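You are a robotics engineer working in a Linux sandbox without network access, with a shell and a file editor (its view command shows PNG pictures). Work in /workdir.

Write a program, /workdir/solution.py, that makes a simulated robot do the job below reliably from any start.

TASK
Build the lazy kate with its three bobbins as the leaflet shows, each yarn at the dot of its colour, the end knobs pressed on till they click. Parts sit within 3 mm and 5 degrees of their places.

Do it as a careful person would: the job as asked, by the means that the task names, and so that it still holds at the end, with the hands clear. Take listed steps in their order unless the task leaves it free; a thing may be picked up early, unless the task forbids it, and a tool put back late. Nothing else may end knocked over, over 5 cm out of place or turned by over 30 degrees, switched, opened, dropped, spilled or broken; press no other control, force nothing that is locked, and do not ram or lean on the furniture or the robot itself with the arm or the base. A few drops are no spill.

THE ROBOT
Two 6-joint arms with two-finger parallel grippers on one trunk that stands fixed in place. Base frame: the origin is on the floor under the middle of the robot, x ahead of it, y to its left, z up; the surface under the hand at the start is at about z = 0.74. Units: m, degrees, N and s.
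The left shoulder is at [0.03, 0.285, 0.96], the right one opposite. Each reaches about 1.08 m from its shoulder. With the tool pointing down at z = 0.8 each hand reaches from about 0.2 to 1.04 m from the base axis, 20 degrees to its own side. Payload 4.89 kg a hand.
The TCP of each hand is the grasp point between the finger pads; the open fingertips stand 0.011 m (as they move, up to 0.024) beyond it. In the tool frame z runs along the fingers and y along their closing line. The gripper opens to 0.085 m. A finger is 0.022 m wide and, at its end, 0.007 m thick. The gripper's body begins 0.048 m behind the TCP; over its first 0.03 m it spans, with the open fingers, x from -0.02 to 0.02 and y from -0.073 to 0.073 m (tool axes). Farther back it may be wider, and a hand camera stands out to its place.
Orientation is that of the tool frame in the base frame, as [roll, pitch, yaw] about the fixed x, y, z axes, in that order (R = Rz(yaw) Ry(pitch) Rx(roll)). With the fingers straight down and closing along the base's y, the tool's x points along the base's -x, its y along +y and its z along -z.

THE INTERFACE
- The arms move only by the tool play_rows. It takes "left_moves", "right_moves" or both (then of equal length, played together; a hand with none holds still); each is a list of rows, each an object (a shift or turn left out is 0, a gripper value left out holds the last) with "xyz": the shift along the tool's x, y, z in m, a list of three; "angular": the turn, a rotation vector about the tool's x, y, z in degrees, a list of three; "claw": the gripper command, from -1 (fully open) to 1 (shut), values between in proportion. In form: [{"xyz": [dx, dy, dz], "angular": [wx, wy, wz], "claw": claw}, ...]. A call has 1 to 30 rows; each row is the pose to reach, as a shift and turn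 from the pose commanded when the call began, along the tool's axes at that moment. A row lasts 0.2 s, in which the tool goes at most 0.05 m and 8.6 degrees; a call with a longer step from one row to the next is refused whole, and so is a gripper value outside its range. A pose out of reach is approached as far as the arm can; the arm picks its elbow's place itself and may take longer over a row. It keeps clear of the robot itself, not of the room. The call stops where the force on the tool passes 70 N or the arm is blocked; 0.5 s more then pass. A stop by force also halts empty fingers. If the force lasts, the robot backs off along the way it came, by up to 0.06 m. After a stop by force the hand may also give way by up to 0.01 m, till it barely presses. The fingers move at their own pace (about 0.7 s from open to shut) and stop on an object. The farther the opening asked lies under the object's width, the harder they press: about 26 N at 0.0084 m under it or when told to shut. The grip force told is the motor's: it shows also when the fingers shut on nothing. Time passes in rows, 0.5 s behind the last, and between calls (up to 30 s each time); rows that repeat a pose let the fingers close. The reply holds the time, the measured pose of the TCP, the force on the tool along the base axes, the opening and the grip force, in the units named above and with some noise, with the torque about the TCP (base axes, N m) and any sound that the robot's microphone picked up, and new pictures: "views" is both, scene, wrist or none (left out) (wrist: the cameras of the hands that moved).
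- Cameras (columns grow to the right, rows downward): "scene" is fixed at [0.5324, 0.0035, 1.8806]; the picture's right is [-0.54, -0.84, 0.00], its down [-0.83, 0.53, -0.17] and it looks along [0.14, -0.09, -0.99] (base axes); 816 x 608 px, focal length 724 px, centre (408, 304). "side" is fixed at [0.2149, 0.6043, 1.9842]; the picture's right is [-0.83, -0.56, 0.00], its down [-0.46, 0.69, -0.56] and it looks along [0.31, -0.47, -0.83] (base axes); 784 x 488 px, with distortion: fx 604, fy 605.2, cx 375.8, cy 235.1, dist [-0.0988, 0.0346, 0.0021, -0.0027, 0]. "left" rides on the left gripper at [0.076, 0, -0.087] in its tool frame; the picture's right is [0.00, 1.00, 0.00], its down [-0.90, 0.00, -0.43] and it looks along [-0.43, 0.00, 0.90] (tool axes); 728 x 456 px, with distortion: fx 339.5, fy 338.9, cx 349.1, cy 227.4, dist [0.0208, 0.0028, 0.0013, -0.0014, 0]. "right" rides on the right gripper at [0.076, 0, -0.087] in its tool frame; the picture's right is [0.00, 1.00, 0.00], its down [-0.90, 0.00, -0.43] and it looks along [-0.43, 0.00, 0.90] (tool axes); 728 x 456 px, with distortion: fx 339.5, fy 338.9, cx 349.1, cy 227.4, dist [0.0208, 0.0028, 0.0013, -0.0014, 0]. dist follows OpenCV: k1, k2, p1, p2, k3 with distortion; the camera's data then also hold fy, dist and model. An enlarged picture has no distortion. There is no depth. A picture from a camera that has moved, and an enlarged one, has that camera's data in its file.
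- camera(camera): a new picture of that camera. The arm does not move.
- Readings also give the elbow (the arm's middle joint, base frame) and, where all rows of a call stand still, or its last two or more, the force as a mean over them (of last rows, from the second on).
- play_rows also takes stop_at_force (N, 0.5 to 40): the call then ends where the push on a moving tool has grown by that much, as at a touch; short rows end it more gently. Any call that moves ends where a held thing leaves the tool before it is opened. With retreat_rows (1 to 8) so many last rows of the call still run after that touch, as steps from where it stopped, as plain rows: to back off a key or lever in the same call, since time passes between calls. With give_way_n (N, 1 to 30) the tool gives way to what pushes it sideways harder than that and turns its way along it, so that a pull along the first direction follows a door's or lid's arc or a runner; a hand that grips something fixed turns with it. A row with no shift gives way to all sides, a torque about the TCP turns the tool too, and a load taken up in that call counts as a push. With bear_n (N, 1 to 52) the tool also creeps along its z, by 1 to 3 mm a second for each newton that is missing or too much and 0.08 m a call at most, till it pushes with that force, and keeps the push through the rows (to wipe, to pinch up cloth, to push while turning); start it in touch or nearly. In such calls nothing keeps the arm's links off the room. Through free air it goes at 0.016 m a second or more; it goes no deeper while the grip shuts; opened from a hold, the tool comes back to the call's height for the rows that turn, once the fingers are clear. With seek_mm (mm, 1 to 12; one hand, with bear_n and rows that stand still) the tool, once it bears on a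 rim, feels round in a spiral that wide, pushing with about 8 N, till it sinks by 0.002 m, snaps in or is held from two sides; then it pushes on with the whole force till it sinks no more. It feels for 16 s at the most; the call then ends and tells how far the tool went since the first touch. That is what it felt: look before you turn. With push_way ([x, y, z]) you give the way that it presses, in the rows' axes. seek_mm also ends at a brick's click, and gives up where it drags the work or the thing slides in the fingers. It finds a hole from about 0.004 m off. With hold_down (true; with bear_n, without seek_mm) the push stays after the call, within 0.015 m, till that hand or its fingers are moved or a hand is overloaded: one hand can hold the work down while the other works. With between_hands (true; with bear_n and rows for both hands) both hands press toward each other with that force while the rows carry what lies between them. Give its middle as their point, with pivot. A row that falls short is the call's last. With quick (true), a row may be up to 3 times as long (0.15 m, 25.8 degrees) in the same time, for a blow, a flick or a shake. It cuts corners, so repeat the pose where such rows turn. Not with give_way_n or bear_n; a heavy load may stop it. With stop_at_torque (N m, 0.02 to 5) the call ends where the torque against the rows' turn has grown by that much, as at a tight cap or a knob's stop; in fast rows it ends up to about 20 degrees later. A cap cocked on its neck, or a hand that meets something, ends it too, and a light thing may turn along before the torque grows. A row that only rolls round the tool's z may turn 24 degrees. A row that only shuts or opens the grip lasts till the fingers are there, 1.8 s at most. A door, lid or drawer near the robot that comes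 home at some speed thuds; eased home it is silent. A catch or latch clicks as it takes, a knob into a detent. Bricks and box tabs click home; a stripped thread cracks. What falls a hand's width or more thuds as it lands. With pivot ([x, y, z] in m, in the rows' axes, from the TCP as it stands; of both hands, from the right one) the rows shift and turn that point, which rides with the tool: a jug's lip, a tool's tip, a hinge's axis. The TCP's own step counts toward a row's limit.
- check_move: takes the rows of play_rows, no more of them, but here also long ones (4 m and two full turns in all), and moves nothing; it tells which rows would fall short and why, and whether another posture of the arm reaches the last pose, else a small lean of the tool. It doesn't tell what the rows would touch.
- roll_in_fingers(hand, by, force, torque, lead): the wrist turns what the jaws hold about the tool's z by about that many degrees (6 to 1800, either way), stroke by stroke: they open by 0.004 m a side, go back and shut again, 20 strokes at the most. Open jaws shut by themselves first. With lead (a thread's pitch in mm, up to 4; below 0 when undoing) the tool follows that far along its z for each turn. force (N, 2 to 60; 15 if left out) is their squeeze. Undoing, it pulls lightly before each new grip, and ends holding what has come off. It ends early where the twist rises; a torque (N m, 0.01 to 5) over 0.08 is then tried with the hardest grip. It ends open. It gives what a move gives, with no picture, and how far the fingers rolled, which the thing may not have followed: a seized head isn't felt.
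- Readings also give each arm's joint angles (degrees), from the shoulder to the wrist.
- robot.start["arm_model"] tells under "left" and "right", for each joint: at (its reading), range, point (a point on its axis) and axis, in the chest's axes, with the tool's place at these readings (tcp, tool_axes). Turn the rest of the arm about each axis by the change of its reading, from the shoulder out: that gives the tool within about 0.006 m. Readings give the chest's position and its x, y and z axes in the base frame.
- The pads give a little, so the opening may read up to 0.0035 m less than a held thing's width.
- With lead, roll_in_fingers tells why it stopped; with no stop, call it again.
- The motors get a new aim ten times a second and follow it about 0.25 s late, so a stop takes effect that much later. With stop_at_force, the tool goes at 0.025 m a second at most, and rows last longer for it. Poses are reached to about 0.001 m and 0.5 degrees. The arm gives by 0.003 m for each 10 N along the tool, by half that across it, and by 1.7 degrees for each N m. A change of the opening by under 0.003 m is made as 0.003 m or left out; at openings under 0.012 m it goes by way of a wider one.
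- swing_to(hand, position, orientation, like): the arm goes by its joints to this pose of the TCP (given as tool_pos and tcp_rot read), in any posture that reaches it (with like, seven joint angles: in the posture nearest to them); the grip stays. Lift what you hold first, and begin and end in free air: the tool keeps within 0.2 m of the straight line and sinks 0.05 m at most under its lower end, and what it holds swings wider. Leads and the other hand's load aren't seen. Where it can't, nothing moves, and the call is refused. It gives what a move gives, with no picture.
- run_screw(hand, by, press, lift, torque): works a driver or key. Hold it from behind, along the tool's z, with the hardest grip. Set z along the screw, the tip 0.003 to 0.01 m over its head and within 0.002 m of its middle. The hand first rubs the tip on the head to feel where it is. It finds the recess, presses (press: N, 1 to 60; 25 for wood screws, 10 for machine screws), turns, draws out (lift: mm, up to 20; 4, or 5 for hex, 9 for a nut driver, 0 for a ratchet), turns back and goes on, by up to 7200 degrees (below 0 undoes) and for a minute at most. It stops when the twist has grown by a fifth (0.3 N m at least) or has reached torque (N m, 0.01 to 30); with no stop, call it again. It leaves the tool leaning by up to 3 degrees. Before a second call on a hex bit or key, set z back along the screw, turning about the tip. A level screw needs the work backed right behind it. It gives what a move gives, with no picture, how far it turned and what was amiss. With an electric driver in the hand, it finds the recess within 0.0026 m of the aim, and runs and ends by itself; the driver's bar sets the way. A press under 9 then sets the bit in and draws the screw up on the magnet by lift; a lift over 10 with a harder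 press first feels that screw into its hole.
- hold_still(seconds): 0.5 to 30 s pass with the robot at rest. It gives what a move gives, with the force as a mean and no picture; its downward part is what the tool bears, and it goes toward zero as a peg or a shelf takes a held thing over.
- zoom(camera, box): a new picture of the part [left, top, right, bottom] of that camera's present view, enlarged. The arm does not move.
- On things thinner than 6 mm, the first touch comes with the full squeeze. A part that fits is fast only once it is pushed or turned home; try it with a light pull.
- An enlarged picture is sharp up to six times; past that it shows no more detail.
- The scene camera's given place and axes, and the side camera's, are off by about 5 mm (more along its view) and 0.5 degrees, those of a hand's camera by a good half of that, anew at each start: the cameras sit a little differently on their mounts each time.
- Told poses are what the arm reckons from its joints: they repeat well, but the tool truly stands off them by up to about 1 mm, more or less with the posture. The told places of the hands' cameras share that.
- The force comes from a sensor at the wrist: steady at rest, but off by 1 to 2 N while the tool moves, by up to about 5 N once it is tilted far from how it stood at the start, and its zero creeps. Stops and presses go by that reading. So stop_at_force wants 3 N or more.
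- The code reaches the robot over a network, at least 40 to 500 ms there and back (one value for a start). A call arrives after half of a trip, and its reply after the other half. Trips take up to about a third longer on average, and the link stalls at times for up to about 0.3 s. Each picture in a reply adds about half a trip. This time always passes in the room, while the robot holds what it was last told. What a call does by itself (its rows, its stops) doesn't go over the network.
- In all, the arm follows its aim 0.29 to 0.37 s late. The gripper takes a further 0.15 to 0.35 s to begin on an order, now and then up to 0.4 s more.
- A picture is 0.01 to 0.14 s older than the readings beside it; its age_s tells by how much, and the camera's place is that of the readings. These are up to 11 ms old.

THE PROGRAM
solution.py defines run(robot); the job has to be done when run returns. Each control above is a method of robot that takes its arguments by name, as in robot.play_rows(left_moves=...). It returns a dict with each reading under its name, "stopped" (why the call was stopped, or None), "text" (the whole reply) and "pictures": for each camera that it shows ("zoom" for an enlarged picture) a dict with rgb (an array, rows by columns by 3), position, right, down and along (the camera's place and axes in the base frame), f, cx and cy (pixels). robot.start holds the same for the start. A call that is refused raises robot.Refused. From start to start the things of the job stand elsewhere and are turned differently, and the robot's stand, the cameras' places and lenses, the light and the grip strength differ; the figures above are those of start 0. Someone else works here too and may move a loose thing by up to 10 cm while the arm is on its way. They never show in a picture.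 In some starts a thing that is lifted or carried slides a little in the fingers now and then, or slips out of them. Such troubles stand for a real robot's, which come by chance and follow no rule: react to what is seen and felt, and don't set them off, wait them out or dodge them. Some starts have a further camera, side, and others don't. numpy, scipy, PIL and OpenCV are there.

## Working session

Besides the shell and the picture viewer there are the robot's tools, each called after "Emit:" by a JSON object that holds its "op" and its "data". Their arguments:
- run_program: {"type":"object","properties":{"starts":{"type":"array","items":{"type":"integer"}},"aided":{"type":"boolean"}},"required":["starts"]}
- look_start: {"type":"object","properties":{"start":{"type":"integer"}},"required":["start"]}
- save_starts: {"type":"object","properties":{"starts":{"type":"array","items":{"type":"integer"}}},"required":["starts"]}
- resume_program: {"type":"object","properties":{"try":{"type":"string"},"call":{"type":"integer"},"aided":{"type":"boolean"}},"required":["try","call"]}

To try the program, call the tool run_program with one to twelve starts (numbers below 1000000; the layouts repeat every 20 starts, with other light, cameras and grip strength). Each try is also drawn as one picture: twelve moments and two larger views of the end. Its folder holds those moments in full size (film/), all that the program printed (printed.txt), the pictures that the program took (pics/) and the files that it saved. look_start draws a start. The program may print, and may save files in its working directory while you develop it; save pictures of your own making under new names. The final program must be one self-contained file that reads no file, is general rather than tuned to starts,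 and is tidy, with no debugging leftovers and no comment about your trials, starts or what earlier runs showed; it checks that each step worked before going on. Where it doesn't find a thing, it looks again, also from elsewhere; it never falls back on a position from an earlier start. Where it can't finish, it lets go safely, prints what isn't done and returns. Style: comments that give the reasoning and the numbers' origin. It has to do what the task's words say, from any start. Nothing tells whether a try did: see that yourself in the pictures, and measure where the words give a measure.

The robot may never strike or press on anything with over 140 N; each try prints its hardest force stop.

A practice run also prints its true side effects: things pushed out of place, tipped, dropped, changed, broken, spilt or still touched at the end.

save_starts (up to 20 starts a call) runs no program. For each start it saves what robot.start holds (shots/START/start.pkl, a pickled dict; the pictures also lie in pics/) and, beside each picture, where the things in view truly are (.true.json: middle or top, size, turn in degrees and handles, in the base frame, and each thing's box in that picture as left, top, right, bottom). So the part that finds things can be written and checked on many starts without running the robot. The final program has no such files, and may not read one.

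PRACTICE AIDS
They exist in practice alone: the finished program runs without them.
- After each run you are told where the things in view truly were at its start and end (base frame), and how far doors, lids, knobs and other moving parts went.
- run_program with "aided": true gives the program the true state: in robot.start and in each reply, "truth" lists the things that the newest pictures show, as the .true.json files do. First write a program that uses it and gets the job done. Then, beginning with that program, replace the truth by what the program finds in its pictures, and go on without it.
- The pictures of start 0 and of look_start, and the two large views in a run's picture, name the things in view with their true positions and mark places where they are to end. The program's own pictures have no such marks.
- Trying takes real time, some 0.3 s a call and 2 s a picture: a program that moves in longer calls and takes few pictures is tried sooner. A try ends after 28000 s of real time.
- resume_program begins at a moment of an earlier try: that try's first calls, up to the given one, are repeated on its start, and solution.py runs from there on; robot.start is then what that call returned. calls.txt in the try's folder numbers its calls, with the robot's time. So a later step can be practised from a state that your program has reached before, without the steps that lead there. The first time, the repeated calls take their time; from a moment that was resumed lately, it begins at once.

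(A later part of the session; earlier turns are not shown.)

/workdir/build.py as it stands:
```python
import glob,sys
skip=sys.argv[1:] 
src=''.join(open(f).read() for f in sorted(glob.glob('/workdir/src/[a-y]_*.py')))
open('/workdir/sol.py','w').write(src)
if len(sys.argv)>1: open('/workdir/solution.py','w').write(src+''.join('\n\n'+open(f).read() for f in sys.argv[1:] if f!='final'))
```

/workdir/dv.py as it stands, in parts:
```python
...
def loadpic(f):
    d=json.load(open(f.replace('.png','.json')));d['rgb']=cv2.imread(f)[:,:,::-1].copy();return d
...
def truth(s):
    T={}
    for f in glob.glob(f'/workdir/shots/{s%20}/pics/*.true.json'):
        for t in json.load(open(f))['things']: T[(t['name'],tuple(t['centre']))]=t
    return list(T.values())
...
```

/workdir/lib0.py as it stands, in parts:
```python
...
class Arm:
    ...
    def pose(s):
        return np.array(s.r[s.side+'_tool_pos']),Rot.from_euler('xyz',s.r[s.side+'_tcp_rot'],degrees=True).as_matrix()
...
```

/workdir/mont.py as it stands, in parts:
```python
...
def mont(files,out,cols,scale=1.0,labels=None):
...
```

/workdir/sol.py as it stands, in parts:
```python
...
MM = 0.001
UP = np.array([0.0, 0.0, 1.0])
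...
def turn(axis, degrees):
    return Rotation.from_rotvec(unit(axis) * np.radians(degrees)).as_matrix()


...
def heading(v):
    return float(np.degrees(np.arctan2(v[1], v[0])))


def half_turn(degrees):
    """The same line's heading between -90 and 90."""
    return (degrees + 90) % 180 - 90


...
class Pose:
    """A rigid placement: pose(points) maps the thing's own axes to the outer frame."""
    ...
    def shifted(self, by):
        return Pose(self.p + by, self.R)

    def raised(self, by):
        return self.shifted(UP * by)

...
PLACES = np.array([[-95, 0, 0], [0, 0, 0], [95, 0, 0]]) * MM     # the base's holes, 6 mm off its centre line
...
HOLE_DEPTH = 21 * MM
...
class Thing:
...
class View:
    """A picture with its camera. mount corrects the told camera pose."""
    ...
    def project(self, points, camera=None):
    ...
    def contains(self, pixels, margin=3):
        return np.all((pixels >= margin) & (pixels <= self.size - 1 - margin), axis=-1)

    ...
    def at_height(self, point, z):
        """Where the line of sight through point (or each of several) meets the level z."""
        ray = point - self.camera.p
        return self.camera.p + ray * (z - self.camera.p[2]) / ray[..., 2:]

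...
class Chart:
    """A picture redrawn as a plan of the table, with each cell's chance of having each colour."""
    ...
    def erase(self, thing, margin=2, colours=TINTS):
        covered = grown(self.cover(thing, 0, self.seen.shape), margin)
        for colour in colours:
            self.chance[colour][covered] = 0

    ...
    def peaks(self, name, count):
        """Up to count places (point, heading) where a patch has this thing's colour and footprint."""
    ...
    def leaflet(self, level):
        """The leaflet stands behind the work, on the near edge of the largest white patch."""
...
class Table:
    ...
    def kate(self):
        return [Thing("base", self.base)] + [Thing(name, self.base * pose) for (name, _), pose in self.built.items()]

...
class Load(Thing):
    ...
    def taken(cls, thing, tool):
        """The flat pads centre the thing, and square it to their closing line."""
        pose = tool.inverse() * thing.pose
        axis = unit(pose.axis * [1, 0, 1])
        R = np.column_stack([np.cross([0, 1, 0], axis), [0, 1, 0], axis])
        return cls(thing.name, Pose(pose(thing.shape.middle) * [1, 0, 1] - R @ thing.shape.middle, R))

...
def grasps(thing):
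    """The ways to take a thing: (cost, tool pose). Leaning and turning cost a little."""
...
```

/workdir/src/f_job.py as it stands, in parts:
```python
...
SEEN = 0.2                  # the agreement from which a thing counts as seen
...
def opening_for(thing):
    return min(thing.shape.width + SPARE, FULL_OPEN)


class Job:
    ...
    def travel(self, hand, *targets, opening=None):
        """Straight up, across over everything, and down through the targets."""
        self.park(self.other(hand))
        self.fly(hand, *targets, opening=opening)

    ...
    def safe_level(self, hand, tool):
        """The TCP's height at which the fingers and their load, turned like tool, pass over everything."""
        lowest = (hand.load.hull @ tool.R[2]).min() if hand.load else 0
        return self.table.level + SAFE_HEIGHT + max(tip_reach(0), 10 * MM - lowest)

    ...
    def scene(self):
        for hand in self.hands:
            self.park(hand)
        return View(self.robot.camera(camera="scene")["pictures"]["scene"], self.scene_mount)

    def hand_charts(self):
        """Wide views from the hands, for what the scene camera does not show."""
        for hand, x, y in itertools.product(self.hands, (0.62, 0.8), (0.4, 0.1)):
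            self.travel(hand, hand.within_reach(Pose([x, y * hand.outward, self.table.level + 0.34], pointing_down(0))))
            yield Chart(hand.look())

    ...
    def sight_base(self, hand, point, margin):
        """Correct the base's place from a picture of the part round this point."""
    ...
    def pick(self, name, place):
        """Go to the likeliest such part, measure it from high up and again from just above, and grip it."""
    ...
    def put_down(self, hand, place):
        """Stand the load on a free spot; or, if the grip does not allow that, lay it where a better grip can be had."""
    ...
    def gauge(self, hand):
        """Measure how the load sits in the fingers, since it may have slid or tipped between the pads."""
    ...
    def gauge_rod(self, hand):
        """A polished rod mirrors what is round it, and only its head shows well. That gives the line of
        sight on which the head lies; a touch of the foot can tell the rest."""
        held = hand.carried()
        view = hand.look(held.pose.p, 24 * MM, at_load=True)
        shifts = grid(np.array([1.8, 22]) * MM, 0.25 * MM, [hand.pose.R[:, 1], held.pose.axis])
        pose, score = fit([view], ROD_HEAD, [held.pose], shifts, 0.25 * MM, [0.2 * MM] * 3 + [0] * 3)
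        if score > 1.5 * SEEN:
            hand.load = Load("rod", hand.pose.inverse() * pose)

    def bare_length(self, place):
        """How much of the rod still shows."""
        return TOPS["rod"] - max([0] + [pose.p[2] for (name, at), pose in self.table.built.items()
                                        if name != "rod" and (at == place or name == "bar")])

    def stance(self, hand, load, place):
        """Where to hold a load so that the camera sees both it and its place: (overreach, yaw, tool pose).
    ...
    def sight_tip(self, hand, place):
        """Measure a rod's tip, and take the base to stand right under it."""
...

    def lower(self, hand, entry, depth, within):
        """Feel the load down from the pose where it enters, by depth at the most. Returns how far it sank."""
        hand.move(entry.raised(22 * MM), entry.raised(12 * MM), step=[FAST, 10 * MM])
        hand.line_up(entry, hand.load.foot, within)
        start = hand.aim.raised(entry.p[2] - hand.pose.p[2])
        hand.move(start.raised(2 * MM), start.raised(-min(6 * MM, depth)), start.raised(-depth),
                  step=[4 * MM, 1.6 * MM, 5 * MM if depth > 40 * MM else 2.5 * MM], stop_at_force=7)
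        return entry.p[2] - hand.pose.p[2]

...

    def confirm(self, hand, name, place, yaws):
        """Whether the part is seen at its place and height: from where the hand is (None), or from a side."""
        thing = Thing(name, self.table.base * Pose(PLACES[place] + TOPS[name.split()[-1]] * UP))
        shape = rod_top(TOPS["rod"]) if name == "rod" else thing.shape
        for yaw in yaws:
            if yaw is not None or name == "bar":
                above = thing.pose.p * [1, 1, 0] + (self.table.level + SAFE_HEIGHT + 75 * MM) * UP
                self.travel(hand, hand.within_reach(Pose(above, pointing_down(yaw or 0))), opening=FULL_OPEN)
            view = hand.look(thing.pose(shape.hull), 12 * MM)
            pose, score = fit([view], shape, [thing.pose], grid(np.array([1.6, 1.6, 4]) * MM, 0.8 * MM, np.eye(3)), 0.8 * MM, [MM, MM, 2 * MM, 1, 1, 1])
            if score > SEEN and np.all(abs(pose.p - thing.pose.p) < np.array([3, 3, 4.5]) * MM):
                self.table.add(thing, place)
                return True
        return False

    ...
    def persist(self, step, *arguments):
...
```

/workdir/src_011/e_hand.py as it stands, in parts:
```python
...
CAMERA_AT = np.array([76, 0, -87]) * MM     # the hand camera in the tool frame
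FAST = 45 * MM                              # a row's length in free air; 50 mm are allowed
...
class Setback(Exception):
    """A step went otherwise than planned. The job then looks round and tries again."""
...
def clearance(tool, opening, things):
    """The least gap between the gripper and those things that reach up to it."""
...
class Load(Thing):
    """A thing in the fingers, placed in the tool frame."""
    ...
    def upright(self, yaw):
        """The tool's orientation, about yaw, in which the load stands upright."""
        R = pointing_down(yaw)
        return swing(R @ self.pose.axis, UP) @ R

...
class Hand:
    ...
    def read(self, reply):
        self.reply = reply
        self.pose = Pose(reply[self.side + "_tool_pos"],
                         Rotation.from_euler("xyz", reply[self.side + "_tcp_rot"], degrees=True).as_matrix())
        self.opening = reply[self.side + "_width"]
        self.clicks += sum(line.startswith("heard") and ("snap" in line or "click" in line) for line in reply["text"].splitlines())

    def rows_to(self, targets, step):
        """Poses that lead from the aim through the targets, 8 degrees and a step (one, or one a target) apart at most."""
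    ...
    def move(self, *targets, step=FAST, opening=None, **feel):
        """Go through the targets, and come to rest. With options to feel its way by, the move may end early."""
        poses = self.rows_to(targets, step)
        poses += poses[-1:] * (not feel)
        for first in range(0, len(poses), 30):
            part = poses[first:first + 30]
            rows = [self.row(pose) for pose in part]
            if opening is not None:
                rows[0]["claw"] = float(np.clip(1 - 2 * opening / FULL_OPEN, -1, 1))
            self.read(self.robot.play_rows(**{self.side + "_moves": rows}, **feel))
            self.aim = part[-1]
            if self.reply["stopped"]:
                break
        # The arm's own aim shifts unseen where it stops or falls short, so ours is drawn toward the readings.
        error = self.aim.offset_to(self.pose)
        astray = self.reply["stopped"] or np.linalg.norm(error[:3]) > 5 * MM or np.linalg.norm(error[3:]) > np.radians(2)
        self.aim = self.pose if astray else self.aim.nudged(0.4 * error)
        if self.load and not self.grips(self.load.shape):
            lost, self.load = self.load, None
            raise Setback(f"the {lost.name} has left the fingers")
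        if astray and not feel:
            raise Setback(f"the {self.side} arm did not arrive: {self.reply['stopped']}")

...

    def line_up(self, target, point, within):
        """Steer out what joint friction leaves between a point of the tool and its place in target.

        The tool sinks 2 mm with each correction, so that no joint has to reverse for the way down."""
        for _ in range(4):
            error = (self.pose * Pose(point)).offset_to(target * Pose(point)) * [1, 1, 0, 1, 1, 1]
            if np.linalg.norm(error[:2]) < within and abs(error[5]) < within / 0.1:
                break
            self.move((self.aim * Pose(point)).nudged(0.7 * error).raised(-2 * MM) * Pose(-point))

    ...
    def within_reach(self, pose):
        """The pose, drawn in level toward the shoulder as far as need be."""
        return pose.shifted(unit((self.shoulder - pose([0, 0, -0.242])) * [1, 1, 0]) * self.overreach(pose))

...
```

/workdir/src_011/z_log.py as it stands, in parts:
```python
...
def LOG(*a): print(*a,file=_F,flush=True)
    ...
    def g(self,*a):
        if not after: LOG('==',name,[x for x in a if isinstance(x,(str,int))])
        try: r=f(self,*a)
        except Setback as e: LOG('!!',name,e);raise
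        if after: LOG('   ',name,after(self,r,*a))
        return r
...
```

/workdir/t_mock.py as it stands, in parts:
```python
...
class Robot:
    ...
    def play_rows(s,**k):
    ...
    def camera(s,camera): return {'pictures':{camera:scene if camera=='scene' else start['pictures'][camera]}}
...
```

```bash
cd /workdir && python - <<'E'
p='src/f_job.py';s=open(p).read()
a=s.index("    def lower(self, hand, entry, depth, within):");b=s.index("    def confirm(")
s=s[:a]+'''    def poise(self, hand, entry, within):
        """Come to rest, lined up, a little over the pose in which the load enters."""
        hand.move(entry.raised(22 * MM), entry.raised(12 * MM), step=[FAST, 10 * MM])
        hand.line_up(entry, hand.load.foot, within)

    def lower(self, hand, entry, depth):
        """Feel the load down to depth under entry at the most, slowly where chamfers meet. Returns how far it sank."""
        over = hand.pose.p[2] - entry.p[2]
        stages = (2 * MM, 4 * MM), (-min(6 * MM, depth), 1.6 * MM), (-depth, 5 * MM if depth > 40 * MM else 2.5 * MM)
        levels, steps = zip(*[(level, step) for level, step in stages if level < over])
        hand.move(*[hand.aim.raised(level - over) for level in levels], step=steps, stop_at_force=7)
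        return entry.p[2] - hand.pose.p[2]

    def plant(self, hand, place, yaw, probe):
        """Stand a rod in its hole. Returns whether it went in."""
        self.gauge_rod(hand)
        self.sight_base(hand, self.table.base(PLACES[place]), 75 * MM)
        load = hand.load
        entry = load.over(self.table.base(PLACES[place]) + turn(UP, yaw)[:, 0] * probe * 3 * MM, yaw)
        self.poise(hand, entry, 0.6 * MM)
        sunk = self.lower(hand, entry, HOLE_DEPTH + 17 * MM)
        if sunk > HOLE_DEPTH - 7 * MM:
            return True
        # The foot has met the base's top, which shows where on its line of sight the head truly is.
        sight = load.pose.p - CAMERA_AT
        hand.load = Load("rod", load.pose.shifted(sight * np.clip(sunk, -9 * MM, 6 * MM) / (sight @ load.pose.axis)))
        return False

    def thread(self, hand, place, yaw, probe):
        """Lead a part down its rod as far as the hand has room. Returns whether it went on."""
        self.gauge(hand)
        load, tip = hand.load, self.sight_tip(hand, place)
        # How far off its bore still finds the tip, whose flat end has a radius of 1.8 mm.
        play = (1.3 if load.kind == "knob" else 3) * MM
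        entry, depth = load.over(tip + turn(UP, yaw)[:, 0] * probe * play, yaw), self.bare_length(place) + MM
        while depth > 5 * MM and clearance(entry.raised(-depth), opening_for(load), self.table.kate()) < 2.5 * MM:
            depth -= 2 * MM
        self.poise(hand, entry, 0.3 * play)
        needed = min(depth - 3 * MM, (8 if load.kind == "knob" else 20) * MM)       # a knob meets its catch 11 mm down
        return self.lower(hand, entry, depth) > needed

    def bridge(self, hand, place, yaw, probe):
        """Lay the bar over the three rods. Returns whether it went on.

        Its holes find a tip from 1.5 mm off, and each tip has 1.2 mm of play. So all three are
        measured, from higher up and farther aside, where the hand hides none of them."""
        waiting, (along, across, _) = hand.aim, turn(UP, yaw).T
        aside = across * np.copysign(55 * MM, across @ (waiting.p - self.table.base.p))
        hand.move(hand.within_reach(waiting.shifted(aside + 0.115 * UP)))
        tips = np.array([self.sight_tip(hand, each) for each in range(3)])
        row = turn(UP, heading(tips[2] - tips[0]))
        middles = tips @ row - PLACES       # where each tip would have the bar's middle, in the row's axes
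        middle = row @ (middles.min(axis=0) + middles.max(axis=0)) / 2

        # The tip under the camera and the bar, seen together from close by, tie the row to the hand.
        hand.move(waiting)
        self.gauge(hand)
        load, near = hand.load, int(np.argmin(tips @ along))
        middle += self.sight_tip(hand, near) - tips[near] + along * probe * 0.7 * MM
        entry = load.over(middle, yaw + half_turn(heading(row[:, 0]) - heading(load.upright(yaw) @ load.pose.R[:, 0])))
        self.poise(hand, entry, 0.4 * MM)

        # Were one end to miss, the bar would tip in the pads and wedge on the other rods. So it first goes
        # just past the tips' 3 mm cones. There a miss bears 1.2 N or more, on an arm of about 0.1 m.
        free = hand.burden()
        self.lower(hand, entry, 4.5 * MM)
        if hand.reply["stopped"] or abs(hand.burden() - free) @ [1, 1 / 0.1] > 1.8:
            return False
        return self.lower(hand, entry, self.bare_length(place) + MM) > 20 * MM

    def insert(self, hand, place):
        """After two misses the aim is varied between the pads, the way in which the camera judges worst."""
        means = {"rod": self.plant, "bar": self.bridge}.get(hand.load.kind, self.thread)
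        for probe in (0, 0, 1, -1, 0, 2, -2):
            _, yaw, waiting = self.stance(hand, hand.load, place)
            self.travel(hand, hand.within_reach(waiting))
            if means(hand, place, yaw, probe):
                return
        if hand.load.kind != "rod":
            self.put_down(hand, place)
        raise Setback("a part did not go in")

'''+s[b:]
s=s.replace("        if score > 1.5 * SEEN:\n            hand.load = Load(\"rod\"","        if score > 1.25 * SEEN:\n            hand.load = Load(\"rod\"")
open(p,'w').write(s)
p='src/e_hand.py';s=open(p).read()
s=s.replace("np.linalg.norm(error[:3]) > 5 * MM or","np.linalg.norm(error[:3]) > 8 * MM or")
s=s.replace('''    def line_up(self''','''    def burden(self):
        """At rest: the upward force on the tool, and the torque about the fingers' closing line."""
        self.read(self.robot.hold_still(seconds=0.6))
        return np.array([self.reply[self.side + "_force"][2], self.reply[self.side + "_wrist_torque"] @ self.pose.R[:, 1]])

    def line_up(self''')
open(p,'w').write(s)
E
cat > x5.py <<'E'
def build(self):
    self.persist(self.prepare)
    rng=np.random.default_rng(int(abs(self.table.base.p[0])*1e5))
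    for name,place in [('rod',0),('knob',0),('rod',1),('knob',1),('rod',2),('knob',2),('bar',1)]:
        try:
            self.table.visited=[]
            if name!='rod': self.table.loose=[t for t in self.table.loose]
            hand=self.pick(name,place)
            _,yaw,waiting=self.stance(hand,hand.load,place)
            high=hand.aim.raised(self.safe_level(hand,hand.aim)-hand.aim.p[2])
            hand.move(hand.aim.raised(24*MM),step=12*MM)
            poses=hand.rows_to([high,hand.within_reach(waiting.raised(max(0,high.p[2]-waiting.p[2])))],FAST)
            k=int(rng.integers(0,max(1,len(poses)-2)))
            rows=[hand.row(p) for p in poses];rows[k]['claw']=0.0
            hand.load=None
            hand.read(self.robot.play_rows(**{hand.side+'_moves':rows}));hand.aim=hand.pose
            LOG('DROP',name,k,len(poses),hand.reply['text'][-200:])
            self.scene()
        except Setback as e: print(name,e)
    for c in self.hand_charts(): pass
    self.scene()
    self.yarns=[]
Job.build=build
E
python build.py src/z_log.py x5.py
```

```text
(no output)
```

Emit:
{"op": "run_program", "data": {"starts": [140,142,143,145,147,150], "aided": true}}

```text
start 140: the program ran to its end; ended at 216 s after 120 calls; force stops 0; side effects: none; picture: runs/013_start140/film.png
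truly, at the start (base frame, m): lazy kate base middle [0.648, -0.033, 0.756], turned -127.0 degrees; steel rod middle [0.648, 0.243, 0.822], turned -98.0 degrees; brake washer middle [0.67, 0.291, 0.772], turned -98.0 degrees; grooved whorl middle [0.617, -0.29, 0.759], turned -87.0 degrees; wound core middle [0.796, -0.368, 0.787], turned -87.0 degrees; bobbin flange middle [0.693, -0.262, 0.757], turned -12.0 degrees; steel rod middle [0.703, 0.235, 0.822], turned -98.0 degrees; brake washer middle [0.74, 0.281, 0.772], turned -98.0 degrees; grooved whorl middle [0.622, -0.377, 0.759], turned -87.0 degrees; wound core middle [0.863, -0.439, 0.775], turned 108.0 degrees; bobbin flange middle [0.712, -0.358, 0.757], turned 138.0 degrees; steel rod middle [0.757, 0.227, 0.822], turned -98.0 degrees; brake washer middle [0.809, 0.271, 0.772], turned -98.0 degrees; grooved whorl middle [0.626, -0.464, 0.759], turned -87.0 degrees; wound core middle [0.769, -0.256, 0.787], turned -138.0 degrees; bobbin flange middle [0.702, -0.475, 0.757], turned -77.0 degrees
truly, at the end (base frame, m): lazy kate base middle [0.648, -0.033, 0.756], turned -127.0 degrees; steel rod middle [0.644, 0.24, 0.822], turned -105.0 degrees; brake washer middle [0.67, 0.291, 0.772], turned -98.0 degrees; grooved whorl middle [0.617, -0.29, 0.759], turned -87.0 degrees; wound core middle [0.796, -0.368, 0.787], turned -87.0 degrees; bobbin flange middle [0.693, -0.262, 0.757], turned -12.0 degrees; steel rod middle [0.611, 0.072, 0.764], turned 46.0 degrees; brake washer middle [0.74, 0.281, 0.772], turned -98.0 degrees; grooved whorl middle [0.622, -0.377, 0.759], turned -87.0 degrees; wound core middle [0.863, -0.439, 0.775], turned 108.0 degrees; bobbin flange middle [0.712, -0.358, 0.757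], turned 138.0 degrees; steel rod middle [0.593, 0.202, 0.744], turned -91.0 degrees; brake washer middle [0.809, 0.271, 0.772], turned -98.0 degrees; grooved whorl middle [0.626, -0.464, 0.759], turned -87.0 degrees; wound core middle [0.769, -0.256, 0.787], turned -138.0 degrees; bobbin flange middle [0.702, -0.475, 0.757], turned -77.0 degrees
knob the knob is not where it was
bar there is no room for the hand over the bar
Not done: the whole build

start 142: the program ran to its end; ended at 183 s after 120 calls; force stops 0; side effects: kate knob on the floor; picture: runs/013_start142/film.png
truly, at the start (base frame, m): lazy kate base middle [0.662, -0.046, 0.756], turned 170.0 degrees; steel rod middle [0.62, 0.207, 0.822], turned -92.0 degrees; brake washer middle [0.636, 0.258, 0.772], turned -92.0 degrees; grooved whorl middle [0.619, -0.282, 0.759], turned -87.0 degrees; wound core middle [0.791, -0.336, 0.787], turned 74.0 degrees; bobbin flange middle [0.723, -0.248, 0.757], turned -75.0 degrees; steel rod middle [0.675, 0.206, 0.822], turned -92.0 degrees; brake washer middle [0.706, 0.256, 0.772], turned -92.0 degrees; grooved whorl middle [0.623, -0.369, 0.759], turned -87.0 degrees; wound core middle [0.827, -0.473, 0.787], turned -133.0 degrees; bobbin flange middle [0.71, -0.365, 0.757], turned -87.0 degrees; steel rod middle [0.729, 0.204, 0.822], turned -92.0 degrees; brake washer middle [0.776, 0.254, 0.772], turned -92.0 degrees; grooved whorl middle [0.594, -0.461, 0.759], turned 125.0 degrees; wound core middle [0.792, -0.274, 0.787], turned -87.0 degrees; bobbin flange middle [0.719, -0.475, 0.757], turned 153.0 degrees
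truly, at the end (base frame, m): lazy kate base middle [0.662, -0.046, 0.756], turned 170.0 degrees; steel rod middle [0.717, -0.027, 0.777], turned -177.0 degrees; brake washer middle [0.636, 0.258, 0.772], turned -92.0 degrees; grooved whorl middle [0.619, -0.282, 0.759], turned -87.0 degrees; wound core middle [0.791, -0.336, 0.787], turned 74.0 degrees; bobbin flange middle [0.723, -0.248, 0.757], turned -75.0 degrees; steel rod middle [0.674, 0.208, 0.822], turned -91.0 degrees; brake washer middle [0.706, 0.256, 0.772], turned -92.0 degrees; grooved whorl middle [0.623, -0.369, 0.759], turned -87.0 degrees; wound core middle [0.827, -0.473, 0.787], turned -133.0 degrees; bobbin flange middle [0.71, -0.365, 0.757], turned -87.0 degrees; steel rod middle [0.656, 0.197, 0.772], turned -85.0 degrees; brake washer middle [0.776, 0.254, 0.772], turned -92.0 degrees; grooved whorl middle [0.594, -0.461, 0.759], turned 125.0 degrees; wound core middle [0.792, -0.274, 0.787], turned -87.0 degrees; bobbin flange middle [0.719, -0.475, 0.757], turned 153.0 degrees
rod the rod is not where it was
bar there is no room for the hand over the bar
Not done: the whole build

start 143: the program ran to its end; ended at 231 s after 127 calls; force stops 0; side effects: none; picture: runs/013_start143/film.png
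truly, at the start (base frame, m): lazy kate base middle [0.645, 0.006, 0.756], turned -143.0 degrees; steel rod middle [0.563, 0.208, 0.822], turned -89.0 degrees; brake washer middle [0.577, 0.26, 0.772], turned -89.0 degrees; grooved whorl middle [0.577, -0.198, 0.759], turned -138.0 degrees; wound core middle [0.74, -0.302, 0.787], turned -147.0 degrees; bobbin flange middle [0.66, -0.228, 0.757], turned -90.0 degrees; steel rod middle [0.618, 0.209, 0.822], turned -89.0 degrees; brake washer middle [0.647, 0.261, 0.772], turned -89.0 degrees; grooved whorl middle [0.573, -0.315, 0.759], turned -90.0 degrees; wound core middle [0.842, -0.367, 0.775], turned 3.0 degrees; bobbin flange middle [0.66, -0.315, 0.757], turned -90.0 degrees; steel rod middle [0.673, 0.21, 0.822], turned -89.0 degrees; brake washer middle [0.717, 0.262, 0.772], turned -89.0 degrees; grooved whorl middle [0.551, -0.431, 0.759], turned -33.0 degrees; wound core middle [0.748, -0.198, 0.787], turned 52.0 degrees; bobbin flange middle [0.66, -0.402, 0.757], turned -90.0 degrees
truly, at the end (base frame, m): lazy kate base middle [0.645, 0.006, 0.756], turned -143.0 degrees; steel rod middle [0.56, 0.209, 0.822], turned -88.0 degrees; brake washer middle [0.577, 0.26, 0.772], turned -89.0 degrees; grooved whorl middle [0.577, -0.198, 0.759], turned -138.0 degrees; wound core middle [0.74, -0.302, 0.787], turned -147.0 degrees; bobbin flange middle [0.66, -0.228, 0.757], turned -90.0 degrees; steel rod middle [0.618, 0.209, 0.822], turned -75.0 degrees; brake washer middle [0.647, 0.261, 0.772], turned -89.0 degrees; grooved whorl middle [0.573, -0.315, 0.759], turned -90.0 degrees; wound core middle [0.842, -0.367, 0.775], turned 3.0 degrees; bobbin flange middle [0.66, -0.315, 0.757], turned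 -90.0 degrees; steel rod middle [0.633, -0.044, 0.777], turned -8.0 degrees; brake washer middle [0.717, 0.262, 0.772], turned -89.0 degrees; grooved whorl middle [0.551, -0.431, 0.759], turned -33.0 degrees; wound core middle [0.748, -0.198, 0.787], turned 52.0 degrees; bobbin flange middle [0.66, -0.402, 0.757], turned -90.0 degrees
bar there is no room for the hand over the bar
Not done: the whole build

start 145: the program ran to its end; ended at 200 s after 127 calls; force stops 0; side effects: none; picture: runs/013_start145/film.png
truly, at the start (base frame, m): lazy kate base middle [0.66, 0.03, 0.756], turned -39.0 degrees; steel rod middle [0.624, 0.254, 0.822], turned -85.0 degrees; brake washer middle [0.635, 0.307, 0.772], turned -85.0 degrees; grooved whorl middle [0.616, -0.19, 0.759], turned -88.0 degrees; wound core middle [0.803, -0.33, 0.787], turned -53.0 degrees; bobbin flange middle [0.72, -0.173, 0.757], turned -3.0 degrees; steel rod middle [0.679, 0.26, 0.822], turned -85.0 degrees; brake washer middle [0.704, 0.313, 0.772], turned -85.0 degrees; grooved whorl middle [0.62, -0.277, 0.759], turned -88.0 degrees; wound core middle [0.891, -0.323, 0.775], turned 74.0 degrees; bobbin flange middle [0.707, -0.25, 0.757], turned -83.0 degrees; steel rod middle [0.734, 0.265, 0.822], turned -85.0 degrees; brake washer middle [0.774, 0.32, 0.772], turned -85.0 degrees; grooved whorl middle [0.624, -0.383, 0.759], turned 121.0 degrees; wound core middle [0.79, -0.182, 0.787], turned -88.0 degrees; bobbin flange middle [0.71, -0.36, 0.757], turned -88.0 degrees
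truly, at the end (base frame, m): lazy kate base middle [0.66, 0.03, 0.756], turned -39.0 degrees; steel rod middle [0.624, 0.254, 0.822], turned -72.0 degrees; brake washer middle [0.635, 0.307, 0.772], turned -85.0 degrees; grooved whorl middle [0.616, -0.19, 0.759], turned -88.0 degrees; wound core middle [0.803, -0.33, 0.787], turned -53.0 degrees; bobbin flange middle [0.72, -0.173, 0.757], turned -3.0 degrees; steel rod middle [0.791, 0.094, 0.744], turned 162.0 degrees; brake washer middle [0.704, 0.313, 0.772], turned -85.0 degrees; grooved whorl middle [0.62, -0.277, 0.759], turned -88.0 degrees; wound core middle [0.891, -0.323, 0.775], turned 74.0 degrees; bobbin flange middle [0.707, -0.25, 0.757], turned -83.0 degrees; steel rod middle [0.742, 0.085, 0.744], turned 16.0 degrees; brake washer middle [0.774, 0.32, 0.772], turned -85.0 degrees; grooved whorl middle [0.624, -0.383, 0.759], turned 121.0 degrees; wound core middle [0.79, -0.182, 0.787], turned -88.0 degrees; bobbin flange middle [0.71, -0.36, 0.757], turned -88.0 degrees
bar there is no room for the hand over the bar
Not done: the whole build

start 147: the program ran to its end; ended at 221 s after 120 calls; force stops 0; side effects: kate rod on the floor; picture: runs/013_start147/film.png
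truly, at the start (base frame, m): lazy kate base middle [0.628, -0.019, 0.756], turned 5.0 degrees; steel rod middle [0.525, 0.218, 0.822], turned -97.0 degrees; brake washer middle [0.546, 0.266, 0.772], turned -97.0 degrees; grooved whorl middle [0.578, -0.192, 0.759], turned -16.0 degrees; wound core middle [0.747, -0.315, 0.787], turned -90.0 degrees; bobbin flange middle [0.66, -0.228, 0.757], turned -90.0 degrees; steel rod middle [0.579, 0.211, 0.822], turned -97.0 degrees; brake washer middle [0.615, 0.257, 0.772], turned -97.0 degrees; grooved whorl middle [0.57, -0.281, 0.759], turned -27.0 degrees; wound core middle [0.821, -0.399, 0.775], turned 17.0 degrees; bobbin flange middle [0.672, -0.328, 0.757], turned -134.0 degrees; steel rod middle [0.634, 0.204, 0.822], turned -97.0 degrees; brake washer middle [0.685, 0.248, 0.772], turned -97.0 degrees; grooved whorl middle [0.535, -0.396, 0.759], turned -119.0 degrees; wound core middle [0.728, -0.232, 0.787], turned -5.0 degrees; bobbin flange middle [0.664, -0.434, 0.757], turned 47.0 degrees
truly, at the end (base frame, m): lazy kate base middle [0.628, -0.019, 0.756], turned 5.0 degrees; steel rod middle [0.114, 0.363, 0.004], turned -91.0 degrees; brake washer middle [0.546, 0.266, 0.772], turned -97.0 degrees; grooved whorl middle [0.578, -0.192, 0.759], turned -16.0 degrees; wound core middle [0.747, -0.315, 0.787], turned -90.0 degrees; bobbin flange middle [0.66, -0.228, 0.757], turned -90.0 degrees; steel rod middle [0.737, 0.023, 0.777], turned 34.0 degrees; brake washer middle [0.615, 0.257, 0.772], turned -97.0 degrees; grooved whorl middle [0.57, -0.281, 0.759], turned -27.0 degrees; wound core middle [0.821, -0.399, 0.775], turned 17.0 degrees; bobbin flange middle [0.672, -0.328, 0.757], turned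 -134.0 degrees; steel rod middle [0.557, 0.203, 0.772], turned -89.0 degrees; brake washer middle [0.685, 0.248, 0.772], turned -97.0 degrees; grooved whorl middle [0.535, -0.396, 0.759], turned -119.0 degrees; wound core middle [0.728, -0.232, 0.787], turned -5.0 degrees; bobbin flange middle [0.664, -0.434, 0.757], turned 47.0 degrees
knob the knob is not where it was
bar there is no room for the hand over the bar
Not done: the whole build

start 150: the program ran to its end; ended at 199 s after 127 calls; force stops 0; side effects: none; picture: runs/013_start150/film.png
truly, at the start (base frame, m): lazy kate base middle [0.683, 0.108, 0.756], turned 155.0 degrees; steel rod middle [0.623, 0.298, 0.822], turned -79.0 degrees; brake washer middle [0.627, 0.35, 0.772], turned -79.0 degrees; grooved whorl middle [0.614, -0.137, 0.759], turned 134.0 degrees; wound core middle [0.797, -0.265, 0.787], turned -90.0 degrees; bobbin flange middle [0.71, -0.178, 0.757], turned -90.0 degrees; steel rod middle [0.677, 0.308, 0.822], turned -79.0 degrees; brake washer middle [0.696, 0.364, 0.772], turned -79.0 degrees; grooved whorl middle [0.623, -0.265, 0.759], turned -90.0 degrees; wound core middle [0.822, -0.374, 0.787], turned -128.0 degrees; bobbin flange middle [0.71, -0.265, 0.757], turned -90.0 degrees; steel rod middle [0.731, 0.319, 0.822], turned -79.0 degrees; brake washer middle [0.765, 0.378, 0.772], turned -79.0 degrees; grooved whorl middle [0.595, -0.346, 0.759], turned -29.0 degrees; wound core middle [0.797, -0.15, 0.787], turned -15.0 degrees; bobbin flange middle [0.71, -0.352, 0.757], turned -90.0 degrees
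truly, at the end (base frame, m): lazy kate base middle [0.683, 0.108, 0.756], turned 155.0 degrees; steel rod middle [0.718, 0.076, 0.777], turned -147.0 degrees; brake washer middle [0.627, 0.35, 0.772], turned -79.0 degrees; grooved whorl middle [0.614, -0.137, 0.759], turned 134.0 degrees; wound core middle [0.797, -0.265, 0.787], turned -90.0 degrees; bobbin flange middle [0.71, -0.178, 0.757], turned -90.0 degrees; steel rod middle [0.673, 0.309, 0.822], turned -76.0 degrees; brake washer middle [0.696, 0.364, 0.772], turned -79.0 degrees; grooved whorl middle [0.623, -0.265, 0.759], turned -90.0 degrees; wound core middle [0.822, -0.374, 0.787], turned -128.0 degrees; bobbin flange middle [0.71, -0.265, 0.757], turned -90.0 degrees; steel rod middle [0.698, 0.311, 0.831], turned -78.0 degrees; brake washer middle [0.765, 0.378, 0.772], turned -79.0 degrees; grooved whorl middle [0.595, -0.346, 0.759], turned -29.0 degrees; wound core middle [0.797, -0.15, 0.787], turned -15.0 degrees; bobbin flange middle [0.71, -0.352, 0.757], turned -90.0 degrees
bar there is no room for the hand over the bar
Not done: the whole build
```

```bash
cd /workdir && cat mont.py dv.py; ls runs/013_start140/pics | tr '\n' ' '; grep -h DROP runs/013_start*/log.txt | cut -c1-30 | tr '\n' ';'
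```

```text
import sys,cv2,numpy as np
def mont(files,out,cols,scale=1.0,labels=None):
    ims=[cv2.imread(f) if isinstance(f,str) else f for f in files]
    ims=[cv2.resize(i,None,fx=scale,fy=scale,interpolation=cv2.INTER_AREA if scale<1 else cv2.INTER_CUBIC) for i in ims]
    h=max(i.shape[0] for i in ims);w=max(i.shape[1] for i in ims)
    rows=(len(ims)+cols-1)//cols
    M=np.zeros((h*rows,w*cols,3),np.uint8)
    for k,i in enumerate(ims):
        r,c=divmod(k,cols);M[r*h:r*h+i.shape[0],c*w:c*w+i.shape[1]]=i
        l=labels[k] if labels else (files[k][-28:] if isinstance(files[k],str) else str(k))
        cv2.putText(M,str(l),(c*w+4,r*h+14),0,0.45,(0,255,0),1)
    cv2.imwrite(out,M)
if __name__=='__main__':
    mont(sys.argv[4:],sys.argv[1],int(sys.argv[2]),float(sys.argv[3]))
import numpy as np, cv2, json, pickle
from scipy.spatial.transform import Rotation as Rot
np.set_printoptions(precision=4,suppress=True,linewidth=200)
def loadpic(f):
    d=json.load(open(f.replace('.png','.json')));d['rgb']=cv2.imread(f)[:,:,::-1].copy();return d
class V:
    def __init__(s,d):
        s.rgb=d['rgb'];s.C=np.array(d['position'],float);s.A=np.array([d['right'],d['down'],d['along']],float).T
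        s.f=np.array([d['f'],d.get('fy',d['f'])]);s.c=np.array([d['cx'],d['cy']]);s.dist=d.get('dist')
    def proj(s,P):
        q=(np.asarray(P)-s.C)@s.A;x=q[...,0]/q[...,2];y=q[...,1]/q[...,2]
        if s.dist is not None:
            k1,k2,p1,p2,k3=s.dist;r=x*x+y*y;g=1+r*(k1+r*(k2+r*k3))
            x,y=x*g+2*p1*x*y+p2*(r+2*x*x),y*g+p1*(r+2*y*y)+2*p2*x*y
        return np.stack([x,y],-1)*s.f+s.c
    def plane(s,uv,z):
        d=s.A@np.r_[(np.array(uv)-s.c)/s.f,1];return s.C+d*(z-s.C[2])/d[2]
    def ortho(s,c,half,res,ex=(1,0,0),ey=(0,1,0)):
        g=np.arange(-half,half+1e-9,res);X,Y=np.meshgrid(g,g)
        uv=s.proj(np.array(c)+X[...,None]*np.array(ex)+Y[...,None]*np.array(ey)).astype(np.float32)
        return cv2.remap(s.rgb,uv[...,0],uv[...,1],cv2.INTER_CUBIC)
import glob,re
def truth(s):
    T={}
    for f in glob.glob(f'/workdir/shots/{s%20}/pics/*.true.json'):
        for t in json.load(open(f))['things']: T[(t['name'],tuple(t['centre']))]=t
    return list(T.values())
def draw(view,items,crop=None,k=1):
    im=cv2.resize(view.rgb[:,:,::-1].astype(np.uint8),None,fx=k,fy=k,interpolation=cv2.INTER_CUBIC);allp=[]
    for shape,pose in items:
        _,px,_=view.edges_of(shape,pose);allp.append(px)
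        for u in px: cv2.circle(im,tuple(int(round(x*16)) for x in (u+0.5)*k-0.5),10,(0,255,0),-1,cv2.LINE_AA,4)
    if crop and len(np.concatenate(allp)):
        a=np.concatenate(allp)*k;lo=np.maximum(a.min(0)-crop,0).astype(int);hi=(a.max(0)+crop).astype(int);im=im[lo[1]:hi[1],lo[0]:hi[0]]
    return im
000_left.json 000_left.png 000_right.json 000_right.png 000_scene.json 000_scene.png 000_side.json 000_side.png 004_scene.json 004_scene.png 006_zoom.json 006_zoom.png 009_zoom.json 009_zoom.png 011_zoom.json 011_zoom.png 014_zoom.json 014_zoom.png 016_zoom.json 016_zoom.png 020_zoom.json 020_zoom.png 023_zoom.json 023_zoom.png 025_zoom.json 025_zoom.png 028_zoom.json 028_zoom.png 030_zoom.json 030_zoom.png 033_scene.json 033_scene.png 037_zoom.json 037_zoom.png 040_zoom.json 040_zoom.png 049_scene.json 049_scene.png 052_zoom.json 052_zoom.png 056_zoom.json 056_zoom.png 065_scene.json 065_scene.png 068_zoom.json 068_zoom.png 072_zoom.json 072_zoom.png 081_scene.json 081_scene.png 084_zoom.json 084_zoom.png 087_zoom.json 087_zoom.png 091_zoom.json 091_zoom.png 094_zoom.json 094_zoom.png 103_scene.json 103_scene.png 106_zoom.json 106_zoom.png 109_zoom.json 109_zoom.png 118_scene.json 118_scene.png 121_zoom.json 121_zoom.png 124_left.json 124_left.png 127_left.json 127_left.png 129_left.json 129_left.png 131_left.json 131_left.png 135_right.json 135_right.png 137_right.json 137_right.png 139_right.json 139_right.png 142_right.json 142_right.png 144_scene.json 144_scene.png DROP rod 2 9 ght_elbow: [-0.07;DROP knob 7 12  -0.241, 1.3229;DROP rod 6 11 , 1.3229];DROP rod 6 13 , 1.3229];DROP knob 8 15 , 1.3229];DROP rod 8 11 .2391, 1.3221];DROP knob 8 13 0.2391, 1.3221];DROP rod 3 10 .2391, 1.3221];DROP knob 10 13  1.3221];DROP knob 0 12  [-0.071, -0.23;DROP rod 2 9  [-0.0711,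 -0.24,;DROP knob 9 12 0711, -0.24, 1.;DROP rod 6 9  -0.24, 1.322];DROP knob 10 13 0.24, 1.322];DROP rod 1 10 0.24, 1.322];DROP knob 3 13  [-0.0711, -0.2;DROP rod 1 8 , 1.323];DROP knob 10 14 -0.07, -0.24, ;DROP rod 5 10 left joints allo;DROP knob 6 12 1.323];DROP rod 5 11 1.323];DROP knob 2 14 -0.07, -0.24, 1;DROP rod 3 10 .241, 1.3231];DROP knob 7 12 .3231];DROP rod 3 10 ft joints allow ;DROP rod 7 10 31];DROP knob 8 12 .241, 1.3231];DROP rod 1 10 -0.2391, 1.322];DROP knob 6 13 19];DROP rod 6 9 21];DROP knob 2 12 19];DROP rod 2 9 [-0.07, -0.24, 1.;DROP knob 9 14 4, 1.3219];
```

```bash
cd /workdir && python - <<'E'
import glob,cv2
from mont import mont
fs=[sorted(glob.glob(f'runs/013_start{s}/pics/*_scene.png'))[-1] for s in (140,142,143,145,147,150)]
ims=[cv2.imread(f) for f in fs];print([i.shape for i in ims])
mont(ims,'v/a.png',3,0.8,labels=[140,142,143,145,147,150])
E
```

```text
[(608, 816, 3), (608, 816, 3), (608, 816, 3), (608, 816, 3), (608, 816, 3), (608, 816, 3)]
```

View /workdir/v/a.png

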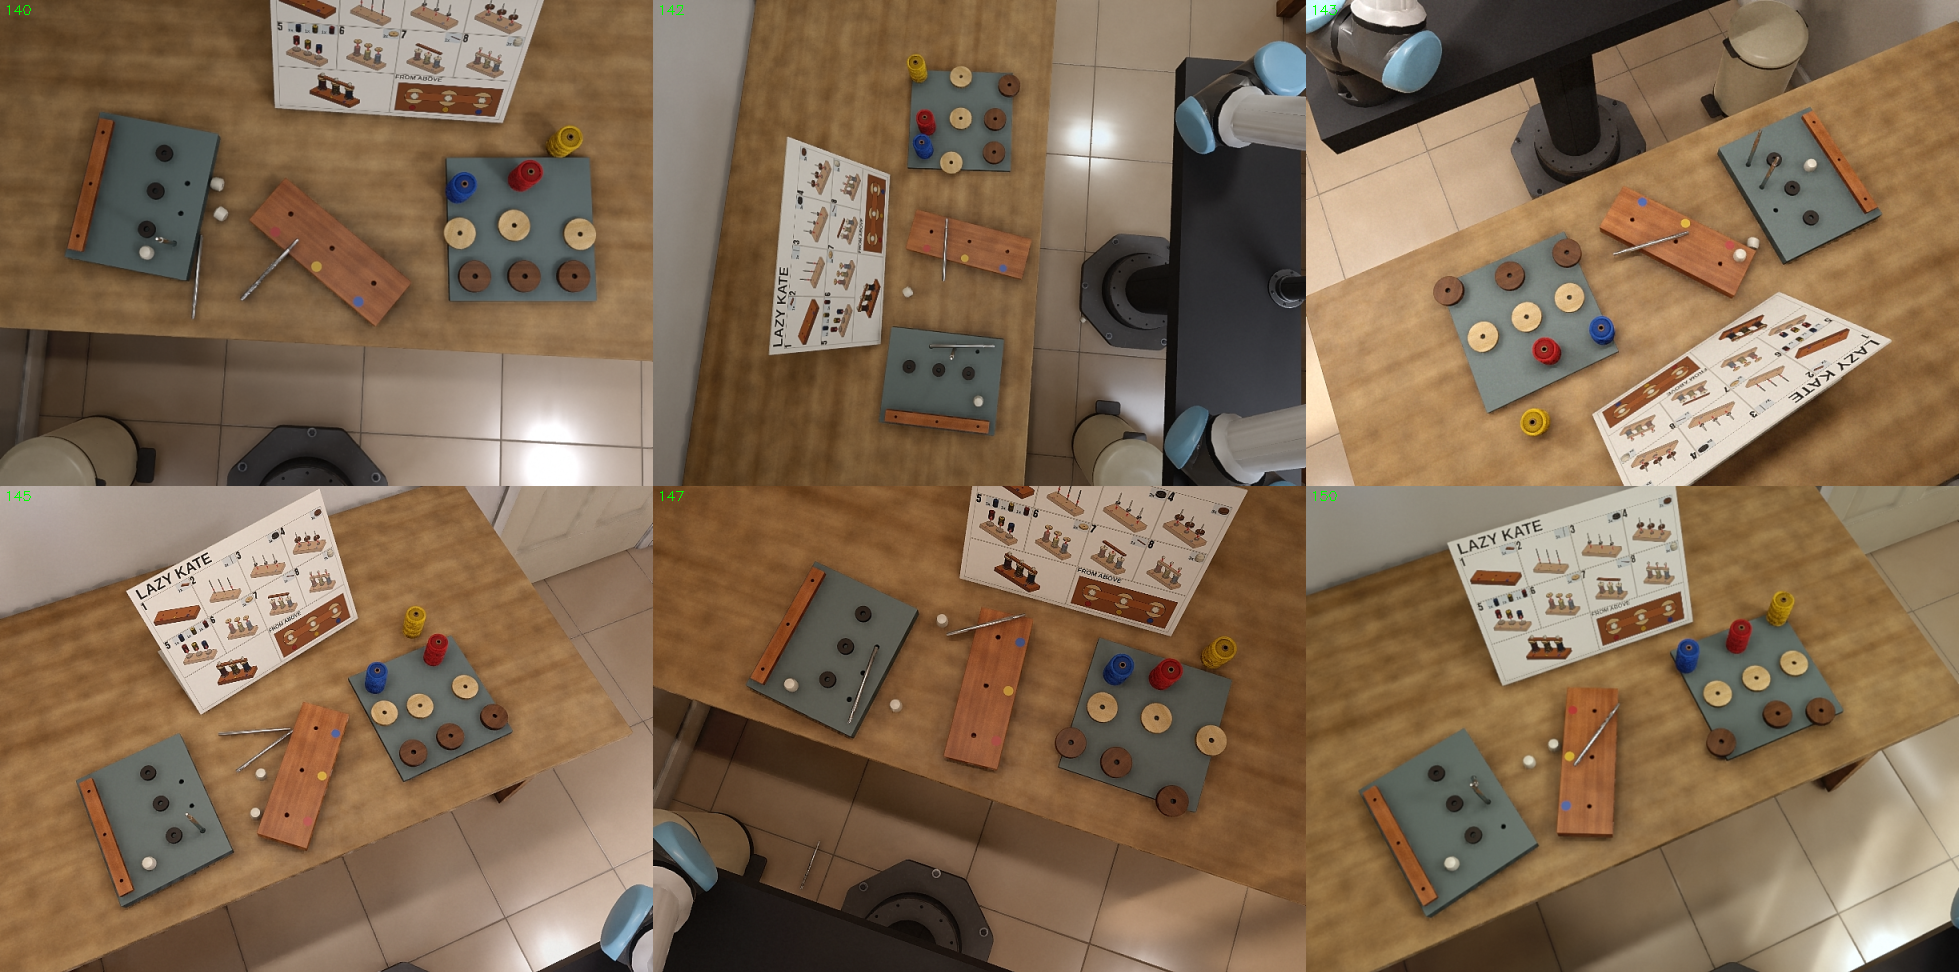

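```bash
cd /workdir && cat > t_a.py <<'E'
from lk import *
ims=[];lab=[]
for s in (140,142,143,145,147,150):
    d=f'runs/013_start{s}/pics/'
    sc=View(loadpic(sorted(glob.glob(d+'*_scene.png'))[-1]));ch=Chart(sc);lf=ch.leaflet(0.74)
    if lf: ch.erase(lf,4)
    hv=[View(loadpic(f)) for f in sorted(glob.glob(d+'1[2-4]?_left.png')+glob.glob(d+'1[2-4]?_right.png'))]
    for p,_ in ch.peaks('knob',3):
        p=sc.at_height(p,0.755)
        c=[v for v in hv if v.contains(v.project(p),40)]
        if not c: continue
        v=min(c,key=lambda v:np.linalg.norm(v.camera.p-p));u=v.project(p).astype(int)
        ims.append(cv2.resize(v.rgb[max(0,u[1]-28):u[1]+28,max(0,u[0]-28):u[0]+28,::-1].astype(np.uint8),(224,224),interpolation=cv2.INTER_CUBIC));lab.append(f'{s} {p[:2].round(2)}')
mont(ims,'v/a.png',6,1,lab)
E
python t_a.py
```

```text
(no output)
```

View /workdir/v/a.png

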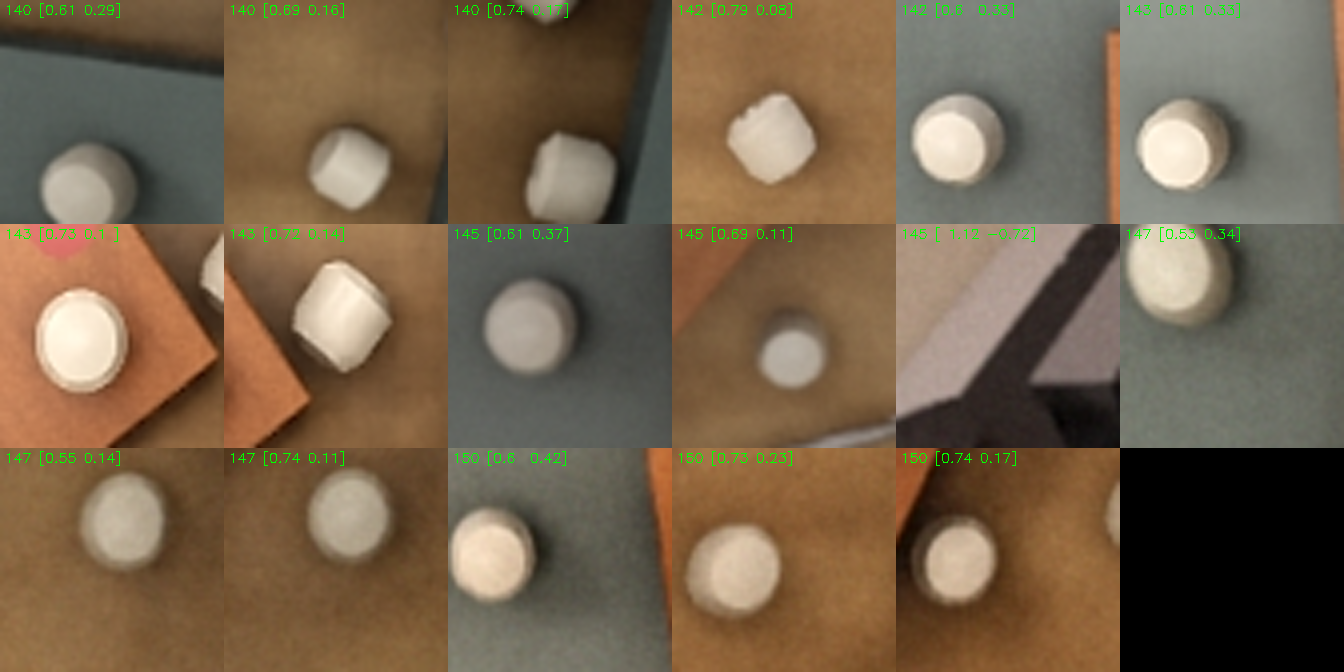

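```bash
cd /workdir && python build.py && cat > t_a.py <<'E'
from lk import *
from dv import truth
class R: pass
for S in range(20):
    r=R();r.start=pickle.load(open(f'shots/{S}/start.pkl','rb'));j=Job(r)
    t=[t for t in truth(S) if 'base' in t['name']][0];Q=turn(UP,t['yaw']);j.table.base=Pose(np.r_[t['centre'][:2],0.772]+Q@[0,0.006,0],Q)
    up=Thing('rod',Pose());g=min(grasps(up),key=lambda g:g[0])[1];L=Load.taken(up,g)
    print(S,[[round(j.stance(h,L,p)[0]*1000) for h in j.hands] for p in range(3)],j.table.base(PLACES)[:,:2].round(2).tolist())
E
python t_a.py
```

```text
0 [[0, 0], [0, 0], [0, 0]] [[0.71, 0.04], [0.65, -0.04], [0.6, -0.11]]
1 [[0, 0], [0, 0], [0, 0]] [[0.73, 0.13], [0.64, 0.09], [0.55, 0.05]]
2 [[0, 0], [0, 0], [0, 0]] [[0.75, -0.07], [0.66, -0.05], [0.57, -0.04]]
3 [[0, 0], [0, 0], [0, 0]] [[0.72, 0.06], [0.65, 0.0], [0.57, -0.06]]
4 [[0, 0], [0, 0], [0, 0]] [[0.56, 0.0], [0.64, 0.04], [0.73, 0.08]]
5 [[0, 0], [0, 0], [0, 0]] [[0.59, 0.09], [0.66, 0.03], [0.74, -0.03]]
6 [[0, 0], [0, 0], [26, 10]] [[0.65, 0.02], [0.74, -0.0], [0.84, -0.02]]
7 [[0, 0], [0, 0], [0, 0]] [[0.53, -0.02], [0.63, -0.01], [0.72, -0.0]]
8 [[41, 0], [0, 0], [0, 0]] [[0.76, -0.15], [0.73, -0.06], [0.71, 0.03]]
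9 [[0, 0], [0, 0], [0, 0]] [[0.76, -0.08], [0.67, -0.04], [0.58, 0.0]]
10 [[0, 0], [0, 0], [0, 0]] [[0.77, 0.06], [0.68, 0.1], [0.59, 0.14]]
11 [[0, 0], [0, 0], [33, 0]] [[0.7, 0.0], [0.71, -0.09], [0.72, -0.19]]
12 [[0, 0], [0, 0], [0, 0]] [[0.52, -0.0], [0.61, -0.04], [0.7, -0.08]]
13 [[0, 0], [0, 0], [0, 0]] [[0.72, -0.09], [0.63, -0.09], [0.53, -0.1]]
14 [[0, 43], [0, 0], [0, 0]] [[0.81, 0.1], [0.71, 0.12], [0.62, 0.13]]
15 [[0, 0], [0, 0], [44, 0]] [[0.64, -0.0], [0.72, -0.06], [0.79, -0.12]]
16 [[0, 0], [0, 0], [15, 0]] [[0.67, 0.07], [0.72, -0.01], [0.78, -0.09]]
17 [[33, 17], [0, 0], [0, 0]] [[0.84, -0.02], [0.75, 0.01], [0.66, 0.04]]
18 [[0, 0], [0, 0], [0, 0]] [[0.75, -0.06], [0.65, -0.07], [0.56, -0.08]]
19 [[0, 0], [0, 0], [10, 0]] [[0.59, -0.02], [0.66, -0.08], [0.73, -0.14]]
```

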